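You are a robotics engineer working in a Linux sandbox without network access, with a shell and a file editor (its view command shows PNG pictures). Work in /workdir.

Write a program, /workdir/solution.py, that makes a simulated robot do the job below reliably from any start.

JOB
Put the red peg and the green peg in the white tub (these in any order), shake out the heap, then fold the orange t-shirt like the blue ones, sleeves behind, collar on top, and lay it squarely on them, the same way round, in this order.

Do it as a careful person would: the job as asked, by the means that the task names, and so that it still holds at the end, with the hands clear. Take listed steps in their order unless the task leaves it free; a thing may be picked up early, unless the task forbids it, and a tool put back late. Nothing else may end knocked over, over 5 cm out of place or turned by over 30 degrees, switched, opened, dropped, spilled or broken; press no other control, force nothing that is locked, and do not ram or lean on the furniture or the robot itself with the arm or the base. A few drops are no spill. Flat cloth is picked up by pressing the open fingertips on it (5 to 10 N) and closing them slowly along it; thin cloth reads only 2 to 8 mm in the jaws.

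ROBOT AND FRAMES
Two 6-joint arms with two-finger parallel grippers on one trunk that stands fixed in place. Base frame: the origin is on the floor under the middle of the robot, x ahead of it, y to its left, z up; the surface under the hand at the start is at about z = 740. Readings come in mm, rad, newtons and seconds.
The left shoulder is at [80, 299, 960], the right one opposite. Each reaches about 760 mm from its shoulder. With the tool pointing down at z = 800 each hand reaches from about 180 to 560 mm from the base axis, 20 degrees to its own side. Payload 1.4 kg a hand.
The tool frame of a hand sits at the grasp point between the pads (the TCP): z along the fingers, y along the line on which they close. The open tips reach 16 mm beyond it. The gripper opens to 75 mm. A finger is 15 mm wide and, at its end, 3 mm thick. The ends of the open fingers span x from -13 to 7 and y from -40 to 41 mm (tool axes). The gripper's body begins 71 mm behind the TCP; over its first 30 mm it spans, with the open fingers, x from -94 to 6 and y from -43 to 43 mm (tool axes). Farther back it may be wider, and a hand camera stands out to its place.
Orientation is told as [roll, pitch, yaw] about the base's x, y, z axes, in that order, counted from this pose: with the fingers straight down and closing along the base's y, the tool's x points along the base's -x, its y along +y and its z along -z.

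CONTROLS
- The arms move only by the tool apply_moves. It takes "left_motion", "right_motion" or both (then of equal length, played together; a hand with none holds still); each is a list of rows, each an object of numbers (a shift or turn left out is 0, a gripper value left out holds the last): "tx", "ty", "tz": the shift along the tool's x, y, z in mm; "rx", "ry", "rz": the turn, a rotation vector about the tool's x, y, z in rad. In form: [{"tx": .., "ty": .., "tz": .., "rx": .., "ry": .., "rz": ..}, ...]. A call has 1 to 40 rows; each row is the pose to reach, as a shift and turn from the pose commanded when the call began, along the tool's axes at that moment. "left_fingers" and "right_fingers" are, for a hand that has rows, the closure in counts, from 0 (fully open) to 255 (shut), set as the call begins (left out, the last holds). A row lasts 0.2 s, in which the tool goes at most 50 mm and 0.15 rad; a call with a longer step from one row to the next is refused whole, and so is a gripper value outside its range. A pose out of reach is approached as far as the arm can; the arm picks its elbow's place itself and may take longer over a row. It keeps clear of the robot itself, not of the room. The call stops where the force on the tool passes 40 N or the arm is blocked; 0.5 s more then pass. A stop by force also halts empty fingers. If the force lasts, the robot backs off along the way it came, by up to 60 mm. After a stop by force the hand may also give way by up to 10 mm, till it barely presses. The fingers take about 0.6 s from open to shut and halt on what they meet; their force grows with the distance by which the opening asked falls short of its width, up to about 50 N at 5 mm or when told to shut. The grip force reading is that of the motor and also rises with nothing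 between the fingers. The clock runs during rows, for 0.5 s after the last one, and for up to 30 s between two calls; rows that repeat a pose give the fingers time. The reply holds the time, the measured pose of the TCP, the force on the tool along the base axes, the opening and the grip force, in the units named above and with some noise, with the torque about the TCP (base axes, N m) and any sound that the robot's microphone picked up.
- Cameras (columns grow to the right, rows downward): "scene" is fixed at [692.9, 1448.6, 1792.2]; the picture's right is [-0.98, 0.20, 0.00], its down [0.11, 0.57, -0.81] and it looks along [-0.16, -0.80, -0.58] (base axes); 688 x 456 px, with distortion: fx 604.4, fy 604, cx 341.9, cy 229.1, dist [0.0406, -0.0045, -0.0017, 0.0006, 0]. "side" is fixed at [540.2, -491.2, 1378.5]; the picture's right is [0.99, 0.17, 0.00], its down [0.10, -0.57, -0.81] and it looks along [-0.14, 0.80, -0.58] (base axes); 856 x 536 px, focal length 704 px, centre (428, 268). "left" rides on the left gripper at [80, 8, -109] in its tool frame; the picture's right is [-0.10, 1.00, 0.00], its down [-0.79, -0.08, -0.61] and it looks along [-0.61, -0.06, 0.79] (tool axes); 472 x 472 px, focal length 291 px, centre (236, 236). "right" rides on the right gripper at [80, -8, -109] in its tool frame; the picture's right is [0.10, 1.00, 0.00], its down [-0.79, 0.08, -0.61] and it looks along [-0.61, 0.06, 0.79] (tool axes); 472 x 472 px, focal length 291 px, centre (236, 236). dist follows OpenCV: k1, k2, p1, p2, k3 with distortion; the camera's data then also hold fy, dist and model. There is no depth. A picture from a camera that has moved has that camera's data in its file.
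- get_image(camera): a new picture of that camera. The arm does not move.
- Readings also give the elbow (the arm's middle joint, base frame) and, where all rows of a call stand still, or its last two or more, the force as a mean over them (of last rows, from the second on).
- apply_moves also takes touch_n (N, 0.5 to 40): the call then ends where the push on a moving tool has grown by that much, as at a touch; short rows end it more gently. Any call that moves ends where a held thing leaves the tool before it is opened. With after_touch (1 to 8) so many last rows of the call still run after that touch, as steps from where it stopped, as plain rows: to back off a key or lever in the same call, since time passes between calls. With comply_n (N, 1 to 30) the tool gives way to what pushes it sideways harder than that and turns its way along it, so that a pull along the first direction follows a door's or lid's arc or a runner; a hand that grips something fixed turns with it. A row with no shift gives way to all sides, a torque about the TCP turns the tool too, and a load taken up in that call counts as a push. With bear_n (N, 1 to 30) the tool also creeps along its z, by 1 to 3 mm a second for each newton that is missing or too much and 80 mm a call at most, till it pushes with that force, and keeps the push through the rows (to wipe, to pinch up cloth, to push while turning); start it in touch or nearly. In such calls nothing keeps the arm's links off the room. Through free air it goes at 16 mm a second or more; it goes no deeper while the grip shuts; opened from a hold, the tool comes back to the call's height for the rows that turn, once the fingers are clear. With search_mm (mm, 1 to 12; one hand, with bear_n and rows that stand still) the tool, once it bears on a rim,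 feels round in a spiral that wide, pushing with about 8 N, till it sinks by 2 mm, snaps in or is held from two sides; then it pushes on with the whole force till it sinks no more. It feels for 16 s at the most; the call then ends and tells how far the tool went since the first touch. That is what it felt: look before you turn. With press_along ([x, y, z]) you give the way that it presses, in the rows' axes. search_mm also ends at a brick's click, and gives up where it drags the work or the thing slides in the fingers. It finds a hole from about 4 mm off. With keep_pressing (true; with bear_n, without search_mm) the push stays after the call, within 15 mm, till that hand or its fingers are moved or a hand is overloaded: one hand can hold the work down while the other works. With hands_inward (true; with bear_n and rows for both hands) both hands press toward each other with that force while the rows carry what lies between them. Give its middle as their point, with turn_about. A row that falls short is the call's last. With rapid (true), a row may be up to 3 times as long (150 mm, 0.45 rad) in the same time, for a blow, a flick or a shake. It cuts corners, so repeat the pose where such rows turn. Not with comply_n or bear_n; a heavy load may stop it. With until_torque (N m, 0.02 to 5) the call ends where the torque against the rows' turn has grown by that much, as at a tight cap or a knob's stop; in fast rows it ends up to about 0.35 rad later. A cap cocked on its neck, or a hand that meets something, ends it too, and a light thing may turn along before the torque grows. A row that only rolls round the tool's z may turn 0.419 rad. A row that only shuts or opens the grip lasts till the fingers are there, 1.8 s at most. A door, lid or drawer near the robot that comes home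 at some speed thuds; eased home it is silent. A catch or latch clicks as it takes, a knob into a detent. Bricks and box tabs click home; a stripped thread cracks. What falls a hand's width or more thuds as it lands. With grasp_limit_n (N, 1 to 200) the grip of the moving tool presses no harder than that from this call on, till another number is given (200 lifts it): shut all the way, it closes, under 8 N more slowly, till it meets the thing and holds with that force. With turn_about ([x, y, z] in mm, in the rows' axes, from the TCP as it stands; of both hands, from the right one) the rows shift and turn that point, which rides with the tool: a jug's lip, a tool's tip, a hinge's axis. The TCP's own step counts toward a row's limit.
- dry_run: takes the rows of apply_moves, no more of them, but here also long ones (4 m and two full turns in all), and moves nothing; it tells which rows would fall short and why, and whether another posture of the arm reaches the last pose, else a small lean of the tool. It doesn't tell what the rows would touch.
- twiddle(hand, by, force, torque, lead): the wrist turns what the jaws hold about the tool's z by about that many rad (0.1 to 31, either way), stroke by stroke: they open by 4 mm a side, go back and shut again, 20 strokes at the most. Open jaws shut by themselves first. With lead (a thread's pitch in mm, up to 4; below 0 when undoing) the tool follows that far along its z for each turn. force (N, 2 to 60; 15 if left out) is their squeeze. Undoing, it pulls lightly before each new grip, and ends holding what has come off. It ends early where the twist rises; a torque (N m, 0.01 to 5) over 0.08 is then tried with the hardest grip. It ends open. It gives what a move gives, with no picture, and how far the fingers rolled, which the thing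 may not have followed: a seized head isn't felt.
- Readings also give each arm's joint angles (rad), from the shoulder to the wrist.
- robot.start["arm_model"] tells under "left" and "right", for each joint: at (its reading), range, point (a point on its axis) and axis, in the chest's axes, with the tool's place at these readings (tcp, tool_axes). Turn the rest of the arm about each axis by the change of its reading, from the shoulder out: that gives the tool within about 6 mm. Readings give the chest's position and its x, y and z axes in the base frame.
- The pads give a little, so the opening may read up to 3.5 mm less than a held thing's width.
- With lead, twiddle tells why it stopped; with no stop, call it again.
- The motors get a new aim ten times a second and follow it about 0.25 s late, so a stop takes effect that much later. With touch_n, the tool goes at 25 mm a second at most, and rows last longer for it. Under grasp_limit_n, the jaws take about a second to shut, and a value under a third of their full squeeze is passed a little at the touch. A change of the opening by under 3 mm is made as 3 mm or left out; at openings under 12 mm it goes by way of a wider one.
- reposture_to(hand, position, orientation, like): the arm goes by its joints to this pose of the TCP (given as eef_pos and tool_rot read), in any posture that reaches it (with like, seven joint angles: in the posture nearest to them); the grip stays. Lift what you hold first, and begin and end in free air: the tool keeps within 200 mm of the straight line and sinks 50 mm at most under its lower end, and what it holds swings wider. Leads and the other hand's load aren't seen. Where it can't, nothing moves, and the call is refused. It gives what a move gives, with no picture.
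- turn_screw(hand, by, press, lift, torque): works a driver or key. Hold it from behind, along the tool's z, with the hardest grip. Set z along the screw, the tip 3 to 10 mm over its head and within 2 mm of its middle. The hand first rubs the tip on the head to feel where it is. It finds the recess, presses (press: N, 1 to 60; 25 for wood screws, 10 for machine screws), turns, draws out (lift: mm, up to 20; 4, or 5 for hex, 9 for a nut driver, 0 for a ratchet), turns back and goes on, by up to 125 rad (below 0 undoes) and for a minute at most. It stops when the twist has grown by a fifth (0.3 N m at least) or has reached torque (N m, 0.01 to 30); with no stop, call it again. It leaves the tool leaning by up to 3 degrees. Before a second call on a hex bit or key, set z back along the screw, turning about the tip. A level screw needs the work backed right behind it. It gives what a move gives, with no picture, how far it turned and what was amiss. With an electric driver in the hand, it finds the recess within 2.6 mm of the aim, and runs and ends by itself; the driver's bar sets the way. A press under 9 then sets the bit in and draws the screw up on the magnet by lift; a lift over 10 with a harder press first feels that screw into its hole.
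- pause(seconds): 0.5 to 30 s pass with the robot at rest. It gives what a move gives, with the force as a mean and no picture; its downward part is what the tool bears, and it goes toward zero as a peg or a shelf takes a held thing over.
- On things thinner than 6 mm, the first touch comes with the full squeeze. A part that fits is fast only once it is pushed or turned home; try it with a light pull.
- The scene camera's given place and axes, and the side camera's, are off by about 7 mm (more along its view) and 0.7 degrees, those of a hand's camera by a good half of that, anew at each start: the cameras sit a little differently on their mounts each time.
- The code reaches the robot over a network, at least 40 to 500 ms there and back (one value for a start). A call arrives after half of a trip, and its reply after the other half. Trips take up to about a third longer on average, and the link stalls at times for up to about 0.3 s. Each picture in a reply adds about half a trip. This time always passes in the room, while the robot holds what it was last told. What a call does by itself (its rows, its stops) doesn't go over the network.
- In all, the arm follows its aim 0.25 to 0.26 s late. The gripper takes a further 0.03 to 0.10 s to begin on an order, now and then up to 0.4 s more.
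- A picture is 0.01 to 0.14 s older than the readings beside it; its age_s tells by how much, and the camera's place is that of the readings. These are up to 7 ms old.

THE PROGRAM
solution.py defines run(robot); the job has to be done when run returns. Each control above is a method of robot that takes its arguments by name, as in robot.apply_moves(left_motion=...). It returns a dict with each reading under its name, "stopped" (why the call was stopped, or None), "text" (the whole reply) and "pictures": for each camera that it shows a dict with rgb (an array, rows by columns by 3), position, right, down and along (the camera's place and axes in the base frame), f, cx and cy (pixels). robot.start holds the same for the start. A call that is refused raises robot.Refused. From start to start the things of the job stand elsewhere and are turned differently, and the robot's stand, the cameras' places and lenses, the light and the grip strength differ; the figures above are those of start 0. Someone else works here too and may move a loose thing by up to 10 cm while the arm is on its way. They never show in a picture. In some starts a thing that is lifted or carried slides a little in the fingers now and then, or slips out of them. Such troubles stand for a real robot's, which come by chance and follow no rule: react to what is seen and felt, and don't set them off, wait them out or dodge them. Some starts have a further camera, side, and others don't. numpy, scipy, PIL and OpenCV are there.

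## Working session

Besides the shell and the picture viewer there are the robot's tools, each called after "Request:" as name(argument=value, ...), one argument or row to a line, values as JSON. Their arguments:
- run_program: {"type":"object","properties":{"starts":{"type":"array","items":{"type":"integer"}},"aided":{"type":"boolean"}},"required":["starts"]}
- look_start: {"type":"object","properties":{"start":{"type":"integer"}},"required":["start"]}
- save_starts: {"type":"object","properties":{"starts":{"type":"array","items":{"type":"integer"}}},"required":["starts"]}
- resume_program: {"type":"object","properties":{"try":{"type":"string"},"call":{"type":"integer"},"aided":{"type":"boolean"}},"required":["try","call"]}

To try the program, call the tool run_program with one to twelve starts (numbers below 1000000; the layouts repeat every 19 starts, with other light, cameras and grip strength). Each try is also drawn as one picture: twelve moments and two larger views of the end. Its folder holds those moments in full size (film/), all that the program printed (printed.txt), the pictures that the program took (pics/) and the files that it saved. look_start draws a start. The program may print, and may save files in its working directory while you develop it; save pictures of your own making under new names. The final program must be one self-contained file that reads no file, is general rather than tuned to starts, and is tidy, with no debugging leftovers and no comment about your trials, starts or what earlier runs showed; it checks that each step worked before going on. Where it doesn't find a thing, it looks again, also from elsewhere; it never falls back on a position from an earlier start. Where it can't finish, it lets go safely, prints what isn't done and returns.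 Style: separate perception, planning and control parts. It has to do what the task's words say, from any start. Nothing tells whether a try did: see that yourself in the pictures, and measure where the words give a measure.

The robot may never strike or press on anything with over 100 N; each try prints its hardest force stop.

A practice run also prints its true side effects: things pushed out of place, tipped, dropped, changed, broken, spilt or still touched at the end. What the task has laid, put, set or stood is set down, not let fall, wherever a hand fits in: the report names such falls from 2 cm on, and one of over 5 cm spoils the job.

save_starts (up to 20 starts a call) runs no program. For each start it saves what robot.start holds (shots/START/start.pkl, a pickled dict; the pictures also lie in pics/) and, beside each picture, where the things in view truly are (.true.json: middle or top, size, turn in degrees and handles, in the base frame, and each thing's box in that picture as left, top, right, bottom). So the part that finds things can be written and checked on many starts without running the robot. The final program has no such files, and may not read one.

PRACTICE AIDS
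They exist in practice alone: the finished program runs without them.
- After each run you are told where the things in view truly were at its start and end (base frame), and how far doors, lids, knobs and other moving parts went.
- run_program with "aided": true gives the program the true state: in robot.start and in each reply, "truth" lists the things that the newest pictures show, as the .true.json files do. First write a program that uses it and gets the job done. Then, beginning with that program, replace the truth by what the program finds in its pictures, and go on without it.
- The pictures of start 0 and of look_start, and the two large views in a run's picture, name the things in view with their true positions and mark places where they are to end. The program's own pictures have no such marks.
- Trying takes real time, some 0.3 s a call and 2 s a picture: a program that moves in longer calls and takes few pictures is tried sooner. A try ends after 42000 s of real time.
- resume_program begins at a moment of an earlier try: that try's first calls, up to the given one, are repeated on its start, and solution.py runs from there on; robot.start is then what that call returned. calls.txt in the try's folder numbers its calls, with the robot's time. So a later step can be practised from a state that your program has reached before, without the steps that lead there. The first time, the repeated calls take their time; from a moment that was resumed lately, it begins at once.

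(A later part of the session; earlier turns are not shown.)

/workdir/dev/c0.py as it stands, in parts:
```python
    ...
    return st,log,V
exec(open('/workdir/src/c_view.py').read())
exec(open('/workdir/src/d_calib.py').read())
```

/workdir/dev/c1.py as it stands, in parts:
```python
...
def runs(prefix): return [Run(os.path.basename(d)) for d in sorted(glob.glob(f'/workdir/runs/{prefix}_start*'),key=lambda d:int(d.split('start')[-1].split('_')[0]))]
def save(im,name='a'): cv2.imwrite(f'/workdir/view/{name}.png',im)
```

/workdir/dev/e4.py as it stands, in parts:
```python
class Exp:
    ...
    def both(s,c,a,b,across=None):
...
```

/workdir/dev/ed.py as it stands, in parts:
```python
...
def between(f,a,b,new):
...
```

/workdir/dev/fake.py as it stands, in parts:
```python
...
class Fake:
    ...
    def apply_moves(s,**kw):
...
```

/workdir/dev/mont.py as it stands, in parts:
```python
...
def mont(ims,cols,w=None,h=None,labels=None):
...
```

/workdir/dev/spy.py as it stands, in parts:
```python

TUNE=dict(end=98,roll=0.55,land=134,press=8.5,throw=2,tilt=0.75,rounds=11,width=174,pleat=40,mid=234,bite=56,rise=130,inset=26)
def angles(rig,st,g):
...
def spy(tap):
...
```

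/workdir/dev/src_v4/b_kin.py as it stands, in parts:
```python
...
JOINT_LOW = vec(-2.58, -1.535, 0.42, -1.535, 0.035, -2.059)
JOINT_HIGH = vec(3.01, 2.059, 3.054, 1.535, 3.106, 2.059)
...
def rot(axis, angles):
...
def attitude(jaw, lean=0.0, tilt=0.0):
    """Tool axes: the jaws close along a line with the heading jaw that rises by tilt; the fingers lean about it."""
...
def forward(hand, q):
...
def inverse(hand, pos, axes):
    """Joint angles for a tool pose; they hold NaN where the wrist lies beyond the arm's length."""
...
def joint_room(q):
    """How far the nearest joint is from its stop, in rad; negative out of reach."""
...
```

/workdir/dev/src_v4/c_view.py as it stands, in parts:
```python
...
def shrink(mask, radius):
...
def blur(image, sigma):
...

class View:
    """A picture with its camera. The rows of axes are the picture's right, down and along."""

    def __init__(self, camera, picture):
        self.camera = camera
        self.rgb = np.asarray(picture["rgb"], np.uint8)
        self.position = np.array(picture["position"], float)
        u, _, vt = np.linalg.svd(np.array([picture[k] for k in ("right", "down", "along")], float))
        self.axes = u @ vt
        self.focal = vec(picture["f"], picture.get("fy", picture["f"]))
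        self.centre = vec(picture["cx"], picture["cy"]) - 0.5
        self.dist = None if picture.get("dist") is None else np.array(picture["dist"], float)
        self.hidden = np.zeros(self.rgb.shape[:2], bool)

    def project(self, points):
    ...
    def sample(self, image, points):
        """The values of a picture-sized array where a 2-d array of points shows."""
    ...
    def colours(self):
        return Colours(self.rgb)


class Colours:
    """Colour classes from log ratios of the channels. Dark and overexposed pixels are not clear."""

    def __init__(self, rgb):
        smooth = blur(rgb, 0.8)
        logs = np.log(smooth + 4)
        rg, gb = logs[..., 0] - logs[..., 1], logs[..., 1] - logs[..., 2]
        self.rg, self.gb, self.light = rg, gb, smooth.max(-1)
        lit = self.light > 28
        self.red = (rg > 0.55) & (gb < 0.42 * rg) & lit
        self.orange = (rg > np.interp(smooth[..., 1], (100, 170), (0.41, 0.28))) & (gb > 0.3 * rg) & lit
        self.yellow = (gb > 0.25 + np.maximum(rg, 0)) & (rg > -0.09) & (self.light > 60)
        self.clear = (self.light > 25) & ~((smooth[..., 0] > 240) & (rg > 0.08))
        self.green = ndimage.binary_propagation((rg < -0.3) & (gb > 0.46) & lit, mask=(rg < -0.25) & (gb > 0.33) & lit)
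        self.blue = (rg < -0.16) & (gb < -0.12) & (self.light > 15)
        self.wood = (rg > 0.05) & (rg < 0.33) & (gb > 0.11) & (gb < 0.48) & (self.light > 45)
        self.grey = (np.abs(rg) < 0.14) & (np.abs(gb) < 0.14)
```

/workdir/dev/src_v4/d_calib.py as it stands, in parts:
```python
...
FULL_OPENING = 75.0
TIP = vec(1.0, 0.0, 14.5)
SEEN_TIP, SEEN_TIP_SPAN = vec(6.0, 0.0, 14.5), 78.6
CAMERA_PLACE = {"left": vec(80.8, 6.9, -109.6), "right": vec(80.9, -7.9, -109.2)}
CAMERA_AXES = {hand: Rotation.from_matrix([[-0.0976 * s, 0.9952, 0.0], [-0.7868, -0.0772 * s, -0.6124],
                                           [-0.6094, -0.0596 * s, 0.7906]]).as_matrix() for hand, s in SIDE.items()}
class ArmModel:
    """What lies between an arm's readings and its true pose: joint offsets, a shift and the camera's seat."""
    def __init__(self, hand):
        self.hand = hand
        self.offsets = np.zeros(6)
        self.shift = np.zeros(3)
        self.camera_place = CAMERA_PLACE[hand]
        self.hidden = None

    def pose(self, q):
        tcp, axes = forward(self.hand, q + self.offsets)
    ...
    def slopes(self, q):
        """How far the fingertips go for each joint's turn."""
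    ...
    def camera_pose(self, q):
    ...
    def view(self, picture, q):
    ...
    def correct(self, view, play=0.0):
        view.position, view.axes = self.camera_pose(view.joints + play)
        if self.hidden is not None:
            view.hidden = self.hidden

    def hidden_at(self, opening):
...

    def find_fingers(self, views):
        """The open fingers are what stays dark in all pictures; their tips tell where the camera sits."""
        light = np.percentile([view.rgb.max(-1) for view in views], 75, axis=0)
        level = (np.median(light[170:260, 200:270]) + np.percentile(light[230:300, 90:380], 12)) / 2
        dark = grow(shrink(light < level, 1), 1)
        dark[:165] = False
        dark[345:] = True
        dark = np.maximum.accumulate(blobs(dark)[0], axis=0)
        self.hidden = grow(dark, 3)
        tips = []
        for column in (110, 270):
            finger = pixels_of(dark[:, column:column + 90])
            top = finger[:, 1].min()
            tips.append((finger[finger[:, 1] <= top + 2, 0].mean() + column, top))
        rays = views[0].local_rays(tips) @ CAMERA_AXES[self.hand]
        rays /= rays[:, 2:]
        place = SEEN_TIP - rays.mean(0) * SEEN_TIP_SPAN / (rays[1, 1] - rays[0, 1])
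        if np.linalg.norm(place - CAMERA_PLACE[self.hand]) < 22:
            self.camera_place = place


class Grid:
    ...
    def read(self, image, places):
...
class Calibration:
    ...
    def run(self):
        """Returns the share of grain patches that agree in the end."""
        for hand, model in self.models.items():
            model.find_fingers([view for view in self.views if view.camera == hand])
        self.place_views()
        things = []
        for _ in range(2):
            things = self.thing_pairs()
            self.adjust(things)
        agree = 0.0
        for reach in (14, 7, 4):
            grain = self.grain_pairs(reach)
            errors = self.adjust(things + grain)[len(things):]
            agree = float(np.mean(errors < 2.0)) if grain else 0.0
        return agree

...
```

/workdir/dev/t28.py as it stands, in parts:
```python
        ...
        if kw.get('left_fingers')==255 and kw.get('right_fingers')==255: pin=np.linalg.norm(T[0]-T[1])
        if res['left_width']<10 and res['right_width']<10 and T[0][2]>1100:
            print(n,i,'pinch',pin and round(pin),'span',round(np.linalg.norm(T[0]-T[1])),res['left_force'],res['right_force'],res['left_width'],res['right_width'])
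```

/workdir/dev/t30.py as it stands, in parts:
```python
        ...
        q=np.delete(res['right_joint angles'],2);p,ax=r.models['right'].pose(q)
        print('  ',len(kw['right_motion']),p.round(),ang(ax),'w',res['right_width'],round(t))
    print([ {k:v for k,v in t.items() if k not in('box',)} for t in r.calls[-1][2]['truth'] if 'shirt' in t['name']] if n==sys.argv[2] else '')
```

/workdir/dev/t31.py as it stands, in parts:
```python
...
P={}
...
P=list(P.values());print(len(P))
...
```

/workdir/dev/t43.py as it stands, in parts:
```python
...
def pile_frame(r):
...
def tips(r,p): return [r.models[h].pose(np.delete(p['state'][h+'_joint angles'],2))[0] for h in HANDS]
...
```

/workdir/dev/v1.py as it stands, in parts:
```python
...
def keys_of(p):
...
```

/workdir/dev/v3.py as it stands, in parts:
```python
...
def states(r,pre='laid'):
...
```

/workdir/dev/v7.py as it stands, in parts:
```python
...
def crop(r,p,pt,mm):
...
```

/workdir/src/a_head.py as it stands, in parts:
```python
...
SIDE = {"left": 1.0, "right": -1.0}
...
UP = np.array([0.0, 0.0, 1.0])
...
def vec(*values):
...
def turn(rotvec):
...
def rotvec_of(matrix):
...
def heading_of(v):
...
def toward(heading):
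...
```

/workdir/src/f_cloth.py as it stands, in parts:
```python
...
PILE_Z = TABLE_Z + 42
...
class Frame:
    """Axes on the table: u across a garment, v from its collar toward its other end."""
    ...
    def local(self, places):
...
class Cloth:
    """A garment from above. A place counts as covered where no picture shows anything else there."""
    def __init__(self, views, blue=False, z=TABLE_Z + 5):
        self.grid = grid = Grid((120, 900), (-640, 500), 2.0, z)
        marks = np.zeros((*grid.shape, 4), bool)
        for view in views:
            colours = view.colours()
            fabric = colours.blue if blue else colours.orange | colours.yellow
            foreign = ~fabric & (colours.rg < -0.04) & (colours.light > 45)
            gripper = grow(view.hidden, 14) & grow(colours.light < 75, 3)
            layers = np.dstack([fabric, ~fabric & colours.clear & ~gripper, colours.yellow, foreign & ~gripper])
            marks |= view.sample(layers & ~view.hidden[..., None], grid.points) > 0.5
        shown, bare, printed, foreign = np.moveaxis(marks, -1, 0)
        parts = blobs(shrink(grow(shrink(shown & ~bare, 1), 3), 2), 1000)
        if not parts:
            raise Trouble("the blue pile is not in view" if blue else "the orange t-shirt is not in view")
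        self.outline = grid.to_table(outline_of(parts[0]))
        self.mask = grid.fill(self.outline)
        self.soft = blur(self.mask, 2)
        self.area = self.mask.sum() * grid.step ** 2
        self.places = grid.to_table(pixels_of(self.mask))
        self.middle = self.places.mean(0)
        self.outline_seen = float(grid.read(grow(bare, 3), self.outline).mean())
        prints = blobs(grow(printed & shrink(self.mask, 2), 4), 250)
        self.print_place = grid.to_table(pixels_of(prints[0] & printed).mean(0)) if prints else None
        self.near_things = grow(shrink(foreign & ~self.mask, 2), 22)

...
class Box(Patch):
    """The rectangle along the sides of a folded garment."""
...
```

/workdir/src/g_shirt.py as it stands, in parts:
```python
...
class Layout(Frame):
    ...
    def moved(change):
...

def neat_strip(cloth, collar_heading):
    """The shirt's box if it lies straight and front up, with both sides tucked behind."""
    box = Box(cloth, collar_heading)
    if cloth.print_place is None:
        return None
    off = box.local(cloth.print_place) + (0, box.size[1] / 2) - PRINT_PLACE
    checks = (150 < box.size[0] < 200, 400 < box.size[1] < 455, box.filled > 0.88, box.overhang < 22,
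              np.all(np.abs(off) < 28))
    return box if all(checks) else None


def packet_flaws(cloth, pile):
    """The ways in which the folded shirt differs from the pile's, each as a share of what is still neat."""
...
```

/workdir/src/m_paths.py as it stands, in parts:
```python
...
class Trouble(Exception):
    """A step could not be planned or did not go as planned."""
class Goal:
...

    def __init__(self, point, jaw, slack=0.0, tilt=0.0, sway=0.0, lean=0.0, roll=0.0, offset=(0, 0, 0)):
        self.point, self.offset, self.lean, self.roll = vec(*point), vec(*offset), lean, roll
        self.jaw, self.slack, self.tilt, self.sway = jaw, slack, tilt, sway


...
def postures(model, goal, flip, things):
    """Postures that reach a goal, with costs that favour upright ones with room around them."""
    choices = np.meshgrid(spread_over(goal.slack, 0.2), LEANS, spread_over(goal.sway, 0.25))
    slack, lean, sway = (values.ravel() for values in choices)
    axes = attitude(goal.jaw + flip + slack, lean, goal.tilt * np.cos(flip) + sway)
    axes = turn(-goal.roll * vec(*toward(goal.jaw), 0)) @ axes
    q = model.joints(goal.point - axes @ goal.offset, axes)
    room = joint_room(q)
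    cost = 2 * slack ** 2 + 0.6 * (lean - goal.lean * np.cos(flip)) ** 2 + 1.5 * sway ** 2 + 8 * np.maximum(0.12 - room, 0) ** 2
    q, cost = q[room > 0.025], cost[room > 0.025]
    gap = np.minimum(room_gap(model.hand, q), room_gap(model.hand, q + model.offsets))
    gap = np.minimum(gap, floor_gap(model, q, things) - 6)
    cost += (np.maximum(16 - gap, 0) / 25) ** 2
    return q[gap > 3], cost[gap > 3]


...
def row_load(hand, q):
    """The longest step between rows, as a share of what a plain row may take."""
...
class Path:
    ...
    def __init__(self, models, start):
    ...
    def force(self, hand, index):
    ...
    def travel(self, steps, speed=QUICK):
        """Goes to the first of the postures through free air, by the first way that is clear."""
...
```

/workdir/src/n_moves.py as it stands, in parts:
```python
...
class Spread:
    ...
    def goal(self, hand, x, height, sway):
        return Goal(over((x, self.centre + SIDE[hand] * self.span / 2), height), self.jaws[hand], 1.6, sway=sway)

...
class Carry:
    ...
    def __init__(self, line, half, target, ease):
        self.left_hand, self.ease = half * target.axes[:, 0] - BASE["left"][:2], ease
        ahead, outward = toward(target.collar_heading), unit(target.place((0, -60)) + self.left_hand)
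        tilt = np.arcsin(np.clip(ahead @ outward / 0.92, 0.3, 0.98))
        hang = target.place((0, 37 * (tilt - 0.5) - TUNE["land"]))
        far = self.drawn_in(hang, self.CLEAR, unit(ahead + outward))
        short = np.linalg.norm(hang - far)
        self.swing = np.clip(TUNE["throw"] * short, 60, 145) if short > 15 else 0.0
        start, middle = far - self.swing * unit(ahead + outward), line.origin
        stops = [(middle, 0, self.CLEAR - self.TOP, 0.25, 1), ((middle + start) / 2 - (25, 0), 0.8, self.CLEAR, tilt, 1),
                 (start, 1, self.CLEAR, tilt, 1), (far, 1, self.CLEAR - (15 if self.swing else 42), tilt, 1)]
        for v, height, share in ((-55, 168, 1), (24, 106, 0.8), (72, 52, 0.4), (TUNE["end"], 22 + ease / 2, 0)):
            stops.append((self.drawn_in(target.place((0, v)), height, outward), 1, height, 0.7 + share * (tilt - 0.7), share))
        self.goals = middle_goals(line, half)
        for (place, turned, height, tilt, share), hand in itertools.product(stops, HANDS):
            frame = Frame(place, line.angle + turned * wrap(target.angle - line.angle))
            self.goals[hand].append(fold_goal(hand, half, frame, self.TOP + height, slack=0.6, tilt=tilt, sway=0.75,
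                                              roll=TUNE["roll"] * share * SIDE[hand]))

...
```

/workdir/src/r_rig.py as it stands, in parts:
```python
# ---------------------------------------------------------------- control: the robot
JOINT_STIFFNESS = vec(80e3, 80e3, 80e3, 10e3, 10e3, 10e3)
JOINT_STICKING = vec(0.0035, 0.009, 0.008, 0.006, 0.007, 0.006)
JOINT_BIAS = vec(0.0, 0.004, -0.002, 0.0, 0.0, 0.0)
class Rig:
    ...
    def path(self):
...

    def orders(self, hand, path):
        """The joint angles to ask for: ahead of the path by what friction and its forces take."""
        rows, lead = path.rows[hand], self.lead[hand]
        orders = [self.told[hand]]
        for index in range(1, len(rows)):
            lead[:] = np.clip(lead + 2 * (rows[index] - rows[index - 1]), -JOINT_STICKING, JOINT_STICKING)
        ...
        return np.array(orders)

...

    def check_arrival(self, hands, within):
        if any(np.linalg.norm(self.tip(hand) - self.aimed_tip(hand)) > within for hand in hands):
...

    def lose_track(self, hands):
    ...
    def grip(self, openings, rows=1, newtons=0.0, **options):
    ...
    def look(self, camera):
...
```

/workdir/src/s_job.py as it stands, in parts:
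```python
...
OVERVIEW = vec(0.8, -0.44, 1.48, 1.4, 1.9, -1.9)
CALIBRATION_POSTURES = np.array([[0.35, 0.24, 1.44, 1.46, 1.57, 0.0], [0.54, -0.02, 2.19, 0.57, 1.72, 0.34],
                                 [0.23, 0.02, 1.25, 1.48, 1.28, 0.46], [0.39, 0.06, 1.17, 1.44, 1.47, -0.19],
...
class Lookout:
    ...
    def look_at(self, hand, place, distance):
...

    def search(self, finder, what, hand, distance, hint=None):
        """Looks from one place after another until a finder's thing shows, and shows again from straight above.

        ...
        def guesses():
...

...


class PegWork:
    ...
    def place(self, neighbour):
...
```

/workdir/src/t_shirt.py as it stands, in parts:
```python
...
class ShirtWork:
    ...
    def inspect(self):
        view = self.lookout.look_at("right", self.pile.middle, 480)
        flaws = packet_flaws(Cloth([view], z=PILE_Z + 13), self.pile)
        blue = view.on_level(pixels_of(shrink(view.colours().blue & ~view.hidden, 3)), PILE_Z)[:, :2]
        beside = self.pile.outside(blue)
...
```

```bash
cd /workdir && cp -r src dev/src_v5 && cat dev/ed.py dev/v3.py | head -60; cat > dev/t58.py <<'E'
import sys
__name__='x';exec(open('/workdir/dev/t43.py').read())
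ims=[];lab=[]
for r in runs('032')+runs('016'):
    N=open(r.dir+'/notes.txt').read()
    if 'stack Box' not in N: continue
    k=re.findall(r'S(\d+) Cloth[^\n]*\n[^\n]*stack Box',N)[0]
    ps=[p for p in r.pics if p['tag']=='s'+k];hd=float(re.findall(r'stack Box.*\] (-?\d+) over',N)[0]);V=[r.view(p) for p in ps];c=Cloth(V,z=751);b=Box(c,np.radians(hd));K=keys_of(ps[0])
    U,W=b.local(c.places).T;W=W+b.size[1]/2
    print(r.name,' '.join('%4.0f/%4.0f'%(U[abs(W-k)<6].max(),U[abs(W-k)<6].min()) for k in (50,120,230,320,395)),'neck',b.local(K[4,:2]).round(),'sun',b.local(c.print_place).round())
    uv=np.dstack(np.meshgrid(np.arange(110,-110,-1.),np.arange(-15,95.)-b.size[1]/2));P=np.dstack([b.place(uv),np.full(uv.shape[:2],751)])
    for v in V[:2]:
        im=v.sample(v.rgb,P).astype(np.uint8)[...,::-1].copy();n=b.local(K[4,:2]);cv2.circle(im,(int(110-n[0]),int(n[1]+b.size[1]/2+15)),2,(255,255,255),-1);ims.append(im);lab.append(r.name[9:])
save(mont(ims,6,220,110,lab))
E
python3 dev/t58.py
```

```text
def sub(f,*pairs):
    p='/workdir/'+f;s=open(p).read()
    for a,b in zip(pairs[::2],pairs[1::2]):
        assert s.count(a)==1,(f,s.count(a),a)
        s=s.replace(a,b)
    open(p,'w').write(s)
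def between(f,a,b,new):
    p='/workdir/'+f;s=open(p).read();i=s.index(a);j=s.index(b,i+1) if b else len(s)
    open(p,'w').write(s[:i]+new+s[j:])
import sys
_m=__name__;__name__='x';exec(open('/workdir/dev/v1.py').read())
def states(r,pre='laid'):
    out=[];last=None
    for p in r.pics:
        t=p['tag']
        if t and t.startswith(pre) and p['cam'] in HANDS:
            if t!=last: out.append([])
            out[-1].append(p)
        last=t
    return out
def draw(im,g,lay,col=(0,255,0)):
    P=np.vstack([np.linspace(a,b,12) for a,b in zip(PATTERN,np.roll(PATTERN,-1,0))])
    cv2.polylines(im,[g.to_pixels(lay.place(P)).astype(np.int32)],True,col,1,cv2.LINE_AA)
    for uv,c in ((CUFF,(255,0,0)),(HEM,(255,0,255))):
        for s in (1,-1): cv2.circle(im,g.to_pixels(lay.place(uv*(s,1))).astype(int).tolist(),4,c,-1)
if _m=='__main__':
    t=time.time();F=FoldedShapes();print(time.time()-t);ims=[];lab=[];g=Grid((150,780),(-315,315),1.5,745)
    for n in sys.argv[1:]:
        r=Run(n)
        for ps in states(r):
            c=Cloth([r.view(p) for p in ps]);t=time.time();lay,m=F.fit(c);im=ortho(r,ps[0],g);draw(im,g,lay)
            ims.append(im);lab.append(f'{n[9:]} {ps[0]["tag"]} {m:.2f} {time.time()-t:.2f}s')
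    save(mont(ims,5,390,390,lab))
032_start48   82/ -78   85/ -85   85/ -84   75/ -84   86/ -84 neck [  -1. -208.] sun [  9. -33.]
032_start49   79/ -78   76/ -80   79/ -82   84/ -85   91/-100 neck [  33. -203.] sun [  7. -36.]
032_start50   86/ -69   97/ -74   83/ -81   85/ -87   89/ -92 neck [   7. -200.] sun [-15. -43.]
032_start52   67/ -79   76/ -81   83/ -80   77/ -85   67/ -73 neck [   6. -217.] sun [ 12. -24.]
032_start53   82/ -80   80/ -83   81/ -83   87/ -81   81/ -83 neck [   2. -210.] sun [ -7. -32.]
032_start54   84/ -71   88/ -75   82/ -82   83/ -81   85/ -91 neck [   3. -202.] sun [ -7. -34.]
032_start55   69/ -82   75/ -84   80/ -80   84/ -84   85/ -84 neck [ -10. -206.] sun [ -2. -30.]
032_start56   84/ -75   91/ -79   82/ -86   83/ -85   85/ -83 neck [  -5. -206.] sun [-16. -27.]
032_start57   85/ -77   94/ -80   77/ -83   83/ -87   90/ -86 neck [  -7. -203.] sun [-17. -36.]
032_start58   79/ -84   82/ -86   85/ -83   83/ -84   81/ -81 neck [   3. -207.] sun [ 14. -36.]
016_start36   63/ -91   69/ -92   84/ -93   94/ -95  102/ -87 neck [   6. -201.] sun [ -5. -43.]
016_start37   87/ -69   96/ -76   87/ -86   87/ -88   88/ -92 neck [   5. -205.] sun [-18. -46.]
016_start38   78/ -68   88/ -73   77/ -80   81/ -82   79/ -81 neck [  -7. -208.] sun [-12. -33.]
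016_start39   76/ -86   78/ -76   82/ -79   83/ -84   80/ -79 neck [  -8. -203.] sun [ -2. -31.]
016_start42   73/ -78   79/ -87   82/ -78   79/ -77   72/ -84 neck [   7. -212.] sun [  8. -33.]
016_start44   84/ -66   85/ -71   82/ -80   84/ -85   90/ -88 neck [  10. -205.] sun [ -9. -36.]
016_start45   79/ -80   81/ -87   82/ -80   72/ -83   91/ -78 neck [  11. -209.] sun [ 22. -34.]
016_start46   80/ -75   77/ -78   78/ -78   81/ -81   89/ -88 neck [   8. -204.] sun [ -7. -32.]
```

View /workdir/view/a.png

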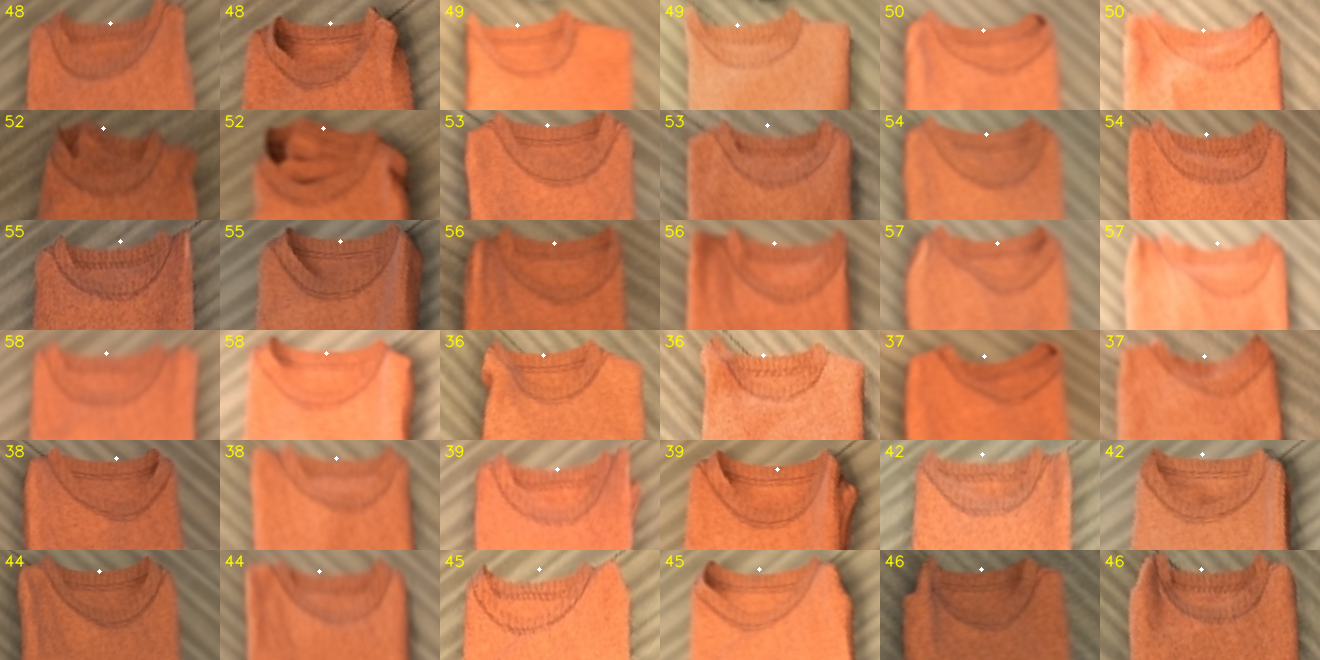

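```bash
cd /workdir && cat > dev/t59.py <<'E'
import sys
__name__='x';exec(open('/workdir/dev/t43.py').read())
ims=[];lab=[]
for r in runs('032'):
    N=open(r.dir+'/notes.txt').read()
    if 'stack Box' not in N: continue
    ps=states(r,'s')[-1];hd=float(re.findall(r'stack Box.*\] (-?\d+) over',N)[0]);c=Cloth([r.view(p) for p in ps],z=751);b=Box(c,np.radians(hd));K=keys_of(ps[0])
    print(r.name[9:],re.findall(r"'w', ([\d.]+)",N[N.index('slant'):]),'cuffs',(b.local(K[2:4,:2])+(0,b.size[1]/2-234)).round().tolist())
    for i,p in enumerate([p for p in r.pics if p['tag']=='x'+ps[0]['tag'][1:]][2:4]):
        K=keys_of(p);a,d=tips(r,p);m=(a+d)/2;f=Frame(m[:2],heading_of(a-d))
        if K is not None: print('    ',p['state']['left_width'],p['state']['right_width'],round(np.linalg.norm(a-d)),' | '.join('%4.0f%4.0f%5.0f'%(*f.local(k[:2]),k[2]-m[2]) for k in K))
        if i==0: ims.append(crop(r,p,m-120*UP,150));lab.append(r.name[9:])
save(mont(ims,5,290,290,lab))
E
python3 dev/t59.py
```

```text
48 ['6.9', '5.3'] cuffs [[39.0, -123.0], [-78.0, -124.0]]
     6.6 5.3 118   30  12 -190 |  -30  24 -158 |   22 -15 -142 |  -32  19 -157 |   -8 -36 -203
     4.3 5.3 118   37  -0 -192 |  -27   1 -164 |   23 -19 -141 |  -29  -1 -160 |   -5 -32 -204
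49 ['5.9', '3.9'] cuffs [[38.0, -135.0], [-46.0, -118.0]]
     5.6 3.9 117   56  18 -198 |  -46  -1 -164 |    1  24 -170 |  -42 -22 -122 |   37 -16 -201
     5.6 3.9 117   46   4 -202 |  -54  -9 -162 |   -7  16 -170 |  -50 -27 -120 |   27 -29 -203
50 ['5.3', '6.5'] cuffs [[93.0, -113.0], [-45.0, -134.0]]
     4.4 6.3 123   53  18 -174 |  -47   5 -179 |   37  26 -137 |   -8 -16 -158 |   -2 -32 -196
     4.4 5.1 122   54   1 -181 |  -58 -11 -176 |   35   5 -144 |  -13 -27 -160 |  -15 -41 -190
52 ['5.7', '4.0'] cuffs [[24.0, -127.0], [-73.0, -81.0]]
     5.5 4.0 108   -7  27 -180 |   14  31 -168 |   32 -27 -127 |  -28  20 -149 |   23 -69 -203
     5.3 4.0 109   -0  11 -190 |   14  20 -175 |   30 -29 -131 |  -21   3 -156 |   21 -71 -204
53 ['7.8', '6.0'] cuffs [[85.0, -139.0], [-41.0, -145.0]]
     7.8 4.9 113   38  36 -164 |  -12   4 -169 |   42  17 -158 |  -39 -16 -137 |   16 -30 -208
     7.5 4.7 118   39   9 -169 |  -22 -13 -171 |   38  -7 -159 |  -42 -31 -133 |   13 -52 -200
54 ['5.4', '5.1'] cuffs [[87.0, -123.0], [-25.0, -135.0]]
     5.1 5.1 113   24  28 -168 |  -31  -1 -172 |   18  25 -144 |  -33 -17 -124 |   18 -36 -197
     4.8 5.1 112   26   9 -174 |  -35  -2 -170 |   17   9 -145 |  -34 -17 -123 |   14 -45 -196
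55 ['6.2', '7.3'] cuffs [[38.0, -148.0], [-86.0, -114.0]]
     3.9 7.3 115   77  23 -202 |  -36  -0 -166 |   28   2 -140 |  -23   7 -164 |  -10 -30 -207
     3.6 7.2 115   83  -2 -204 |  -43  -7 -175 |   14  -6 -150 |  -11   2 -171 |  -14 -25 -206
56 ['5.6', '5.0'] cuffs [[97.0, -107.0], [-32.0, -147.0]]
     4.7 4.3 115   69   5 -177 |  -21   9 -201 |   46  20 -150 |  -14  -2 -149 |  -13 -19 -197
     4.7 4.1 115   62 -16 -180 |  -23 -14 -202 |   43  -6 -151 |  -10 -21 -146 |   -7 -39 -191
57 ['6.8', '6.4'] cuffs [[88.0, -121.0], [-41.0, -147.0]]
     6.6 6.4 120   60  22 -164 |  -22   1 -179 |   36  45 -153 |    3   7 -162 |   11 -19 -207
     4.4 6.4 114   42  17 -169 |  -65  10 -184 |   19  23 -172 |   -6   7 -161 |   -0 -16 -201
58 ['5.9', '7.4'] cuffs [[46.0, -138.0], [-82.0, -122.0]]
     5.3 7.1 118   25  21 -183 |  -20  12 -176 |   17   1 -152 |  -17   9 -159 |    8 -24 -200
     5.0 7.1 112   17  10 -193 |  -33   3 -174 |    1  -5 -150 |  -30  -2 -166 |  -18 -23 -197
```

View /workdir/view/a.png

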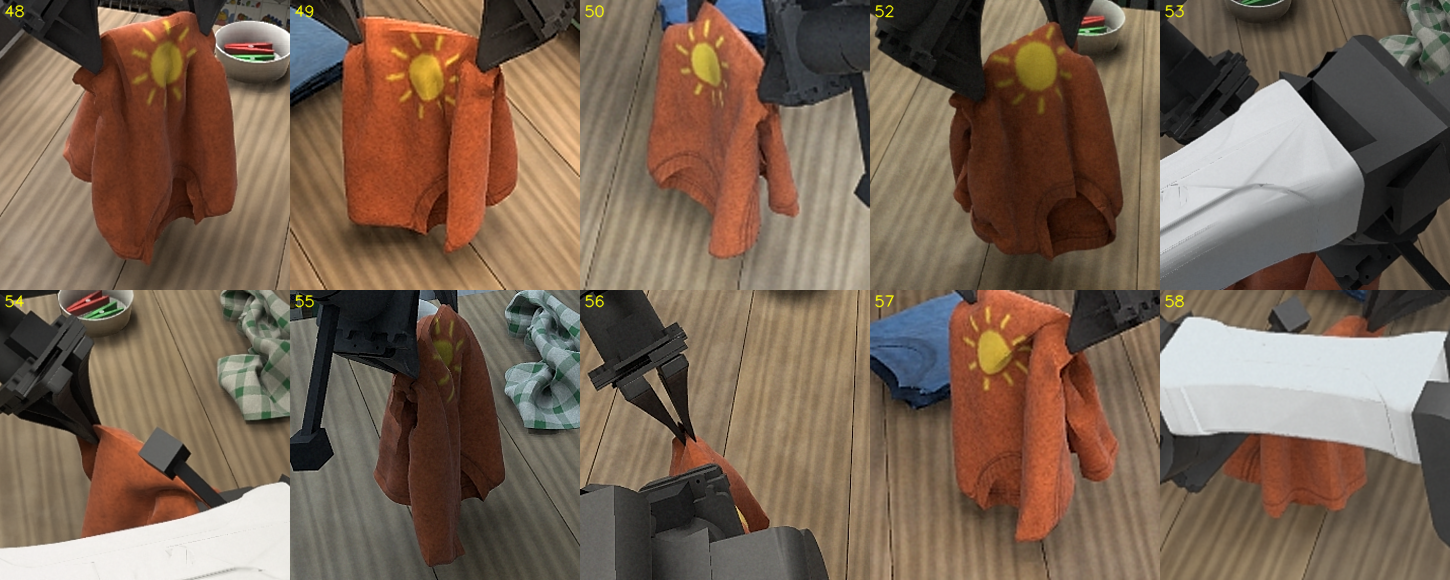

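```bash
cd /workdir && cat dev/res.py dev/e13.py; cat > /tmp/p1.py <<'E'
import sys;sys.path.insert(0,'/workdir/dev');from ed import *
sub('src/c_view.py','''        self.hidden = np.zeros(self.rgb.shape[:2], bool)
''','''        self.hidden, self.cast = np.zeros(self.rgb.shape[:2], bool), np.zeros(2)
''','return Colours(self.rgb)','return Colours(self.rgb, self.cast)',
'''    def __init__(self, rgb):
        smooth = blur(rgb, 0.8)
        logs = np.log(smooth + 4)
        rg, gb = logs[..., 0] - logs[..., 1], logs[..., 1] - logs[..., 2]
''','''    def __init__(self, rgb, cast):
        smooth = blur(rgb, 0.8)
        tinted = np.clip((252 - smooth.min(-1, keepdims=True)) / 25, 0, 1)
        rg, gb = np.moveaxis(log_ratios(smooth) - tinted * cast, -1, 0)
''','''class View:''','''def log_ratios(rgb):
    return -np.diff(np.log(rgb + 4.0), axis=-1)


class View:''','"""Colour classes from log ratios of the channels. Dark','"""Colour classes from log ratios of the channels, less the camera\'s cast. Dark')
sub('src/d_calib.py','''        self.hidden = None

''','''        self.hidden, self.cast = None, np.zeros(2)

''','''            view.hidden = self.hidden
''','''            view.hidden, view.cast = self.hidden, self.cast
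''','''    def find_fingers(self, views):''','''    def find_cast(self, views):
        """The camera's colour cast shows on the gripper's grey body."""
        self.cast = np.median([log_ratios(view.rgb[354:420, 120:360].mean((0, 1))) for view in views], 0) - GRIPPER_TINT

    def find_fingers(self, views):''','''            model.find_fingers([view for view in self.views if view.camera == hand])
''','''            own = [view for view in self.views if view.camera == hand]
            model.find_cast(own)
            model.find_fingers(own)
''','''SEEN_TIP, SEEN''','''GRIPPER_TINT = vec(0.015, 0.035)
SEEN_TIP, SEEN''')
between('src/r_rig.py','    def orders(self','    def check_arrival','''    def orders(self, hand, path, first):
        """The joint angles to ask for in one call: ahead of the path by what friction and its forces take."""
        rows, lead = path.rows[hand], self.lead[hand]
        orders = [self.told[hand]]
        for index in range(first + 1, min(first + 1 + CALL_ROWS, len(rows))):
            lead[:] = np.clip(lead + 2 * (rows[index] - rows[index - 1]), -JOINT_STICKING, JOINT_STICKING)
            give = self.models[hand].slopes(rows[index]) @ path.force(hand, index) / JOINT_STIFFNESS
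            order = np.clip(rows[index] + lead + JOINT_BIAS + give, JOINT_LOW + 0.018, JOINT_HIGH - 0.018)
            excess = max(row_load(hand, np.array([orders[-1], order])) / 3, 1)
            orders.append(orders[-1] + (order - orders[-1]) / excess)
        return np.array(orders)

    def send(self, orders, openings, options):
        """Makes one call. Returns the row that fell a little short and so ended it, if any did."""
        call = {f"{hand}_fingers": round(255 * (1 - min(mm / FULL_OPENING, 1))) for hand, mm in openings.items()}
        for hand, q in orders.items():
            tcp, axes = forward(hand, q)
            steps = np.c_[(tcp[1:] - tcp[0]) @ axes[0], rotvec_of(axes[0].T @ axes[1:])]
            call[f"{hand}_motion"] = [dict(zip(("tx", "ty", "tz", "rx", "ry", "rz"), row)) for row in steps.tolist()]
            if row_load(hand, q) > 1:
                call["rapid"] = True
        try:
            self.reading = self.robot.apply_moves(**call, **options)
        except self.robot.Refused as refusal:
            raise Trouble(f"a move was refused: {refusal}") from refusal
        shortfalls = re.findall(r"\\(row (\\d+):.*?short by ([\\d.]+) mm", self.reading["text"])
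        if self.reading["stopped"] or any(float(mm) > 30 for _, mm in shortfalls):
            self.lose_track(orders)
            raise Trouble(self.reading["stopped"] or "a move fell short")
        return min((int(row) for row, _ in shortfalls), default=None)

    def play(self, path, openings=None, **options):
        """Plays a path, setting the openings (mm) as it begins."""
        openings = openings or {}
        hands = [hand for hand, rows in path.rows.items() if hand in openings or np.ptp(rows, axis=0).max() > 1e-6]
        done = 0
        while hands and done < len(path.rows["left"]) - 1:
            orders = {hand: self.orders(hand, path, done) for hand in hands}
            short_row = self.send(orders, openings, options)
            done += short_row or len(orders[hands[0]]) - 1
            for hand in hands:
                self.aim[hand], self.told[hand] = path.rows[hand][done], orders[hand][-1]
            self.check_arrival(hands, 110)
            if short_row:
                self.lose_track(hands)

''')
sub('src/r_rig.py','JOINT_STIFFNESS = ','CALL_ROWS = 40\nJOINT_STIFFNESS = ')
sub('src/m_paths.py','''    cost = 2 * slack ** 2 + 0.6 * (lean - goal.lean * np.cos(flip)) ** 2 + 1.5 * sway ** 2 + 8 * np.maximum(0.12 - room, 0) ** 2
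''','''    cost = 2 * slack ** 2 + 0.6 * (lean - goal.lean * np.cos(flip)) ** 2 + 1.5 * sway ** 2
    cost += goal.care * (8 * np.maximum(0.12 - room, 0) ** 2 + 0.5 * np.maximum(0.75 - q[:, 2], 0) ** 2)
''','''lean=0.0, roll=0.0, offset=(0, 0, 0)):
        self.point, self.offset, self.lean, self.roll = vec(*point), vec(*offset), lean, roll
        self.jaw, self.slack, self.tilt, self.sway = jaw, slack, tilt, sway
''','''lean=0.0, roll=0.0, twist=0.0, offset=(0, 0, 0), care=1.0):
        self.point, self.offset, self.lean, self.roll, self.twist = vec(*point), vec(*offset), lean, roll, twist
        self.jaw, self.slack, self.tilt, self.sway, self.care = jaw, slack, tilt, sway, care
''','''    axes = turn(-goal.roll * vec(*toward(goal.jaw), 0)) @ axes
''','''    axes = turn(-goal.roll * vec(*toward(goal.jaw), 0)) @ axes @ rot(2, -goal.twist)
''')
sub('src/n_moves.py','self.jaws[hand], 1.6, sway=sway)','self.jaws[hand], 1.6, sway=sway, care=6)',
'''roll=TUNE["roll"] * share * SIDE[hand]))''','''roll=TUNE["roll"] * share * SIDE[hand], twist=TUNE["twist"] * share * SIDE[hand]))''')
sub('dev/spy.py','TUNE=dict(end=98,','TUNE=dict(twist=0.35,end=94,')
E
python3 /tmp/p1.py; cat > dev/t60.py <<'E'
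exec(open('/workdir/dev/c1.py').read())
m=ArmModel('right')
for H in (380,420,460,500):
  best=[]
  for jaw,lean,tilt in itertools.product(np.radians(np.arange(-180,180,10)),np.radians(np.arange(-40,41,5)),np.radians(np.arange(-30,31,5))):
    ax=attitude(jaw,lean,tilt);P=vec(505,-375,740+H)+np.array([(0,0,0),(50,-60,0),(50,50,0),(-30,-60,0),(-30,50,0)])
    q=inverse('right',P-ax@CAMERA_PLACE['right'],ax)
    if joint_room(q).min()<0.1: continue
    C=(np.array([(475+a*125,-375+b*115,795) for a in (-1,1) for b in (-1,1)])-P[0])@(CAMERA_AXES['right']@ax.T).T;uv=C[:,:2]/C[:,2:]*291+236
    if uv.min()>8 and uv[:,0].max()<464: best.append((uv[:,1].max(),np.degrees([jaw,lean,tilt]),q[0],uv.round().tolist()))
  for b in sorted(best,key=lambda b:b[0])[:3]: print(H,*b)
E
python3 dev/t60.py
```

```text
def resumed(tap,rig,src):
    f=open(f'/workdir/runs/{src}_start{start_no()}/log2.pkl','rb')
    while True:
        name,kw,r,*_=pickle.load(f)
        if name=='keep' and kw['tag']=='models':
            for h in HANDS: rig.models[h].__dict__.update(r['obj'][h])
            break
    keep_models(tap,rig); rig.settle()
    line=[l for l in open(f'/workdir/runs/{src}_start{start_no()}/notes.txt')]
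    x,y,w,l,a=map(float,re.findall(r'-?[\d.]+',[l for l in line if '] Box' in l][0].split('Box')[1])[:5])
    pile=Box.__new__(Box); Frame.__init__(pile,vec(x,y),np.radians(a+90)); pile.middle=pile.origin; pile.size=vec(w,l); pile.collar_heading=np.radians(a)
    return pile
def run(robot):
    tap=Tap(robot); rig=Rig(tap); look=Lookout(rig); n=start_no(); spy(tap,rig)
    tap.note(TUNE)
    try:
        pile=resumed(tap,rig,'016'); rig.things={'pile':(pile.middle,155)}
        w=ShirtWork(rig,look,0,pile); c=w.survey(11); T=Frame(pile.place((0,-8)),pile.angle)
        w.stack(Box(c,np.radians(38)*np.sign(c.print_place[1]-c.middle[1])))
        tap.keep('tag','end'); v=look.look_at('right',pile.middle,480); t=[t for t in tap.truth if 'orange' in t['name']][0]
        tap.note('END',fmt(Box(Cloth([v],z=PILE_Z+14),pile.collar_heading)),*[(*(T.local(vec(*p[:2]))*(1,-1)).round().astype(int).tolist(),round(p[2]-782)) for p in t['own_corners'][:2]+[t['neck']]])
    except Exception:
        tap.note(traceback.format_exc()[-700:]); print('EXC')
380 336.89591944390963 [-170.  -30.  -10.] [ 0.14  0.53  1.32  1.1   2.09 -1.61] [[456.0, 128.0], [380.0, 337.0], [216.0, 72.0], [169.0, 274.0]]
380 364.97900649839784 [-170.  -35.  -10.] [ 0.14  0.54  1.35  1.05  2.17 -1.62] [[446.0, 155.0], [383.0, 365.0], [214.0, 104.0], [166.0, 300.0]]
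380 386.954863151441 [-170.  -40.   -5.] [ 0.13  0.56  1.35  1.1   2.26 -1.63] [[404.0, 183.0], [356.0, 387.0], [187.0, 130.0], [135.0, 328.0]]
420 386.93307709407406 [-170.  -40.  -15.] [ 0.13  0.53  1.26  1.06  2.26 -1.63] [[456.0, 187.0], [407.0, 387.0], [243.0, 148.0], [200.0, 321.0]]
```

```bash
cd /workdir && cat dev/t31.py | head -12; cat > dev/t60.py <<'E'
exec(open('/workdir/dev/c1.py').read())
for H,jaw,lean,tilt in [(380,-180,-26,-5),(380,-180,-26,-12),(370,-180,-26,-8),(360,-180,-26,-8)]:
    ax=attitude(*np.radians([jaw,lean,tilt]));P=vec(505,-375,740+H)+np.array([(0,0,0),(40,-50,0),(40,50,0),(-30,-50,0),(-30,50,0)])
    q=inverse('right',P-ax@CAMERA_PLACE['right'],ax)
    C=(np.array([(475+a*125,-375+b*115,795) for a in (-1,1) for b in (-1,1)])-P[0])@(CAMERA_AXES['right']@ax.T).T;uv=C[:,:2]/C[:,2:]*291+236
    print(joint_room(q),q[0],uv.round().tolist(),forward('right',q[0])[0])
E
python3 dev/t60.py
```

```text
exec(open('/workdir/dev/c1.py').read())
TUNE=dict(roll=0.55,land=104,throw=2,inset=20,length=200,mid=6,end=95,drag=35,tilt=0.75)
def mk(x,y,a,w,l):
    p=Box.__new__(Box); Frame.__init__(p,vec(x,y),np.radians(a+90)); p.middle=p.origin; p.size=vec(w,l); p.collar_heading=np.radians(a); return p
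P={}
for f in sorted(glob.glob('/workdir/runs/*/notes.txt')):
    l=[l for l in open(f) if '] Box' in l]
    if l and 'start44/' not in f[14:] or l and '016' in f: v=list(map(float,re.findall(r'-?[\d.]+',l[0].split('Box')[1])[:5]));P[int(f.split('start')[1].split('/')[0])%19]=(v[0]+7,v[1],v[4])
P=list(P.values());print(len(P))
def where(g,pile):
    for k in range(1,9):
        if not plan(models,{h:OVERVIEW for h in HANDS},{h:g[h][:k] for h in HANDS},False,((pile.middle,155),))[0]:
[ 0.11  0.   -1.    0.28  0.1 ] [ 0.14  0.7   1.    1.42  2.03 -1.41] [[415.0, 74.0], [373.0, 290.0], [167.0, 55.0], [160.0, 269.0]] [ 508.78 -350.16  986.21]
[ 0.27  0.2  -1.    0.43  0.24] [ 0.14  0.65  1.08  1.27  2.05 -1.42] [[469.0, 70.0], [417.0, 301.0], [208.0, 61.0], [195.0, 270.0]] [ 525.05 -350.16  987.66]
[ 0.22  0.14 -1.    0.38  0.2 ] [ 0.14  0.68  1.08  1.31  2.04 -1.41] [[443.0, 69.0], [395.0, 298.0], [182.0, 54.0], [172.0, 272.0]] [ 515.77 -350.16  976.59]
[ 0.26  0.19 -0.09  0.42  0.24] [ 0.14  0.67  1.13  1.27  2.04 -1.41] [[450.0, 65.0], [399.0, 302.0], [180.0, 49.0], [170.0, 275.0]] [ 515.77 -350.16  966.59]
```

```bash
cd /workdir && cat > /tmp/p2.py <<'E'
import sys;sys.path.insert(0,'/workdir/dev');from ed import *
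sub('src/g_shirt.py','def neat_strip(','''def find_collar(cloth, box):
    """The collar's seam is a thin dark U. Returns its lowest point from the middle of the box's end, and its clarity."""
    step, sweep = 1.5, np.linspace(-1.2, 1.2, 90)
    uv = np.dstack(np.meshgrid(np.arange(-110, 110, step), np.arange(-10, 100, step)))
    points = np.dstack([box.place(uv - (0, box.size[1] / 2)), np.full(uv.shape[:2], cloth.z)])
    lines, weights = np.zeros((2, *uv.shape[:2]))
    for view in cloth.views:
        inside = shrink(view.sample(view.colours().orange & ~view.hidden, points) > 0.5, 2)
        shade = view.sample(np.log(view.rgb[..., 1] + 4.0), points) * inside
        wide, narrow = (blur(shade, sigma) / (blur(inside, sigma) + 1e-4) for sigma in (2.5, 0.8))
        lines += np.clip((wide - narrow) / 0.025, -1, 1) * inside
        weights += inside
    lines = blur(lines / np.maximum(weights, 1), 0.7)
    found = []
    for half_width, depth, slope in itertools.product(range(46, 67, 4), range(22, 59, 4), np.linspace(-0.2, 0.2, 5)):
        arc = np.c_[half_width * np.sin(sweep), depth * (np.cos(sweep) - 1) + slope * half_width * np.sin(sweep)]
        kernel = np.zeros((50, 91), np.float32)
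        kernel[tuple(np.round(arc / step + (45, 42)).astype(int).T[::-1])] = 1
        _, clarity, _, (column, row) = cv2.minMaxLoc(cv2.filter2D(lines, -1, kernel / kernel.sum(), anchor=(45, 42),
                                                                  borderType=cv2.BORDER_CONSTANT))
        found.append((uv[row, column], clarity, half_width, depth, slope))
    return max(found, key=lambda entry: entry[1])


def neat_strip(''')
sub('src/f_cloth.py','''        marks = np.zeros((*grid''','''        self.views, self.z = views, z
        marks = np.zeros((*grid''')
sub('src/s_job.py','''CALIBRATION_POSTURES = ''','''OVERHEAD = vec(0.14, 0.68, 1.08, 1.31, 2.04, -1.41)
CALIBRATION_POSTURES = ''','''    def search(''','''    def look_down(self, hand, place):
        """Pictures from straight above a place, with the fingers shut and open so that they hide nothing in both."""
        rig = self.rig
        shift = place - rig.models[hand].camera_pose(OVERHEAD)[0][:2]
        rig.travel({hand: rig.moved(hand, OVERHEAD, vec(*shift, 0))}, {hand: 0})
        shut = rig.look(hand)
        rig.grip({hand: FULL_OPENING})
        return [shut, rig.look(hand)]

    def search(''')
sub('src/t_shirt.py','''        view = self.lookout.look_at("right", self.pile.middle, 480)
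        flaws = packet_flaws(Cloth([view], z=PILE_Z + 13), self.pile)
''','''        shut, view = self.lookout.look_down("right", self.pile.place((0, -15)))
        flaws = packet_flaws(Cloth([shut, view], z=PILE_Z + 6), self.pile)
''')
E
python3 /tmp/p2.py; cat > dev/t58.py <<'E'
import sys
__name__='x';exec(open('/workdir/dev/t43.py').read())
for r in runs('032')+runs('016'):
    N=open(r.dir+'/notes.txt').read()
    if 'stack Box' not in N: continue
    k=re.findall(r'S(\d+) Cloth[^\n]*\n[^\n]*stack Box',N)[0]
    ps=[p for p in r.pics if p['tag']=='s'+k];hd=float(re.findall(r'stack Box.*\] (-?\d+) over',N)[0]);V=[r.view(p) for p in ps];c=Cloth(V,z=751);b=Box(c,np.radians(hd));K=keys_of(ps[0])
    t=time.time();f=find_collar(c,b);o=[r.name,'neck',b.local(K[4,:2]).round(),f[0],'%.2f'%f[1],f[2:4],'%.1f'%f[4]]
    e=[p for p in r.pics if p['tag']=='end']
    if e and r.name<'1' and r.name[:3]=='032':
        c=Cloth([r.view(e[-1])],z=790);b=Box(c,pile_frame(r).collar_heading);K=keys_of(e[-1]);f=find_collar(c,b);o+=['  END neck',b.local(K[4,:2]).round(),f[0],'%.2f'%f[1],f[2:4],'%.1f'%f[4]]
    print(*o)
E
python3 dev/t58.py
```

```text
032_start48 neck [  -1. -208.] [ 7.  24.5] 0.48 (46, 22) 0.1   END neck [   6. -116.] [17.5 38. ] 0.76 (46, 34) -0.2
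032_start49 neck [  33. -203.] [25. 26.] 0.59 (46, 26) 0.1   END neck [  60. -103.] [55. 56.] 0.62 (58, 22) 0.2
032_start50 neck [   7. -200.] [ 4.  51.5] 0.68 (50, 34) -0.2   END neck [ -20. -115.] [-36.5  42.5] 0.82 (46, 30) 0.2
032_start52 neck [   6. -217.] [11.5 66.5] 0.50 (46, 34) -0.2   END neck [  15. -118.] [-3.5 59. ] 0.53 (46, 38) -0.2
032_start53 neck [   2. -210.] [-15.5  57.5] 0.72 (46, 38) 0.2   END neck [  -1. -116.] [ 4.  39.5] 0.49 (46, 22) -0.2
032_start54 neck [   3. -202.] [-5.  57.5] 0.75 (46, 30) 0.0   END neck [   8. -114.] [11.5 33.5] 0.73 (46, 22) -0.1
032_start55 neck [ -10. -206.] [-2. 59.] 0.74 (46, 26) 0.0   END neck [ -10. -119.] [-5. 44.] 0.77 (50, 34) -0.2
032_start56 neck [  -5. -206.] [-23.   63.5] 0.81 (46, 38) 0.2   END neck [  -6. -110.] [-15.5  45.5] 0.83 (58, 46) 0.2
032_start57 neck [  -7. -203.] [-18.5  57.5] 0.64 (46, 58) 0.0   END neck [ -12. -105.] [-21.5  62. ] 0.85 (46, 26) -0.1
032_start58 neck [   3. -207.] [ 8.5 59. ] 0.79 (50, 34) 0.0   END neck [   9. -101.] [26.5 41. ] 0.70 (46, 26) -0.2
016_start36 neck [   6. -201.] [-3.5 54.5] 0.66 (46, 46) 0.0
016_start37 neck [   5. -205.] [ 2.5 47. ] 0.59 (46, 38) -0.2
016_start38 neck [  -7. -208.] [-12.5  20. ] 0.52 (46, 22) 0.1
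016_start39 neck [  -8. -203.] [ 4.  66.5] 0.63 (46, 34) -0.1
016_start42 neck [   7. -212.] [-6.5 60.5] 0.47 (50, 58) 0.2
016_start44 neck [  10. -205.] [ 2.5 56. ] 0.45 (50, 58) -0.2
016_start45 neck [  11. -209.] [11.5 62. ] 0.56 (46, 46) 0.2
016_start46 neck [   8. -204.] [-3.5 23. ] 0.43 (46, 22) 0.1
```

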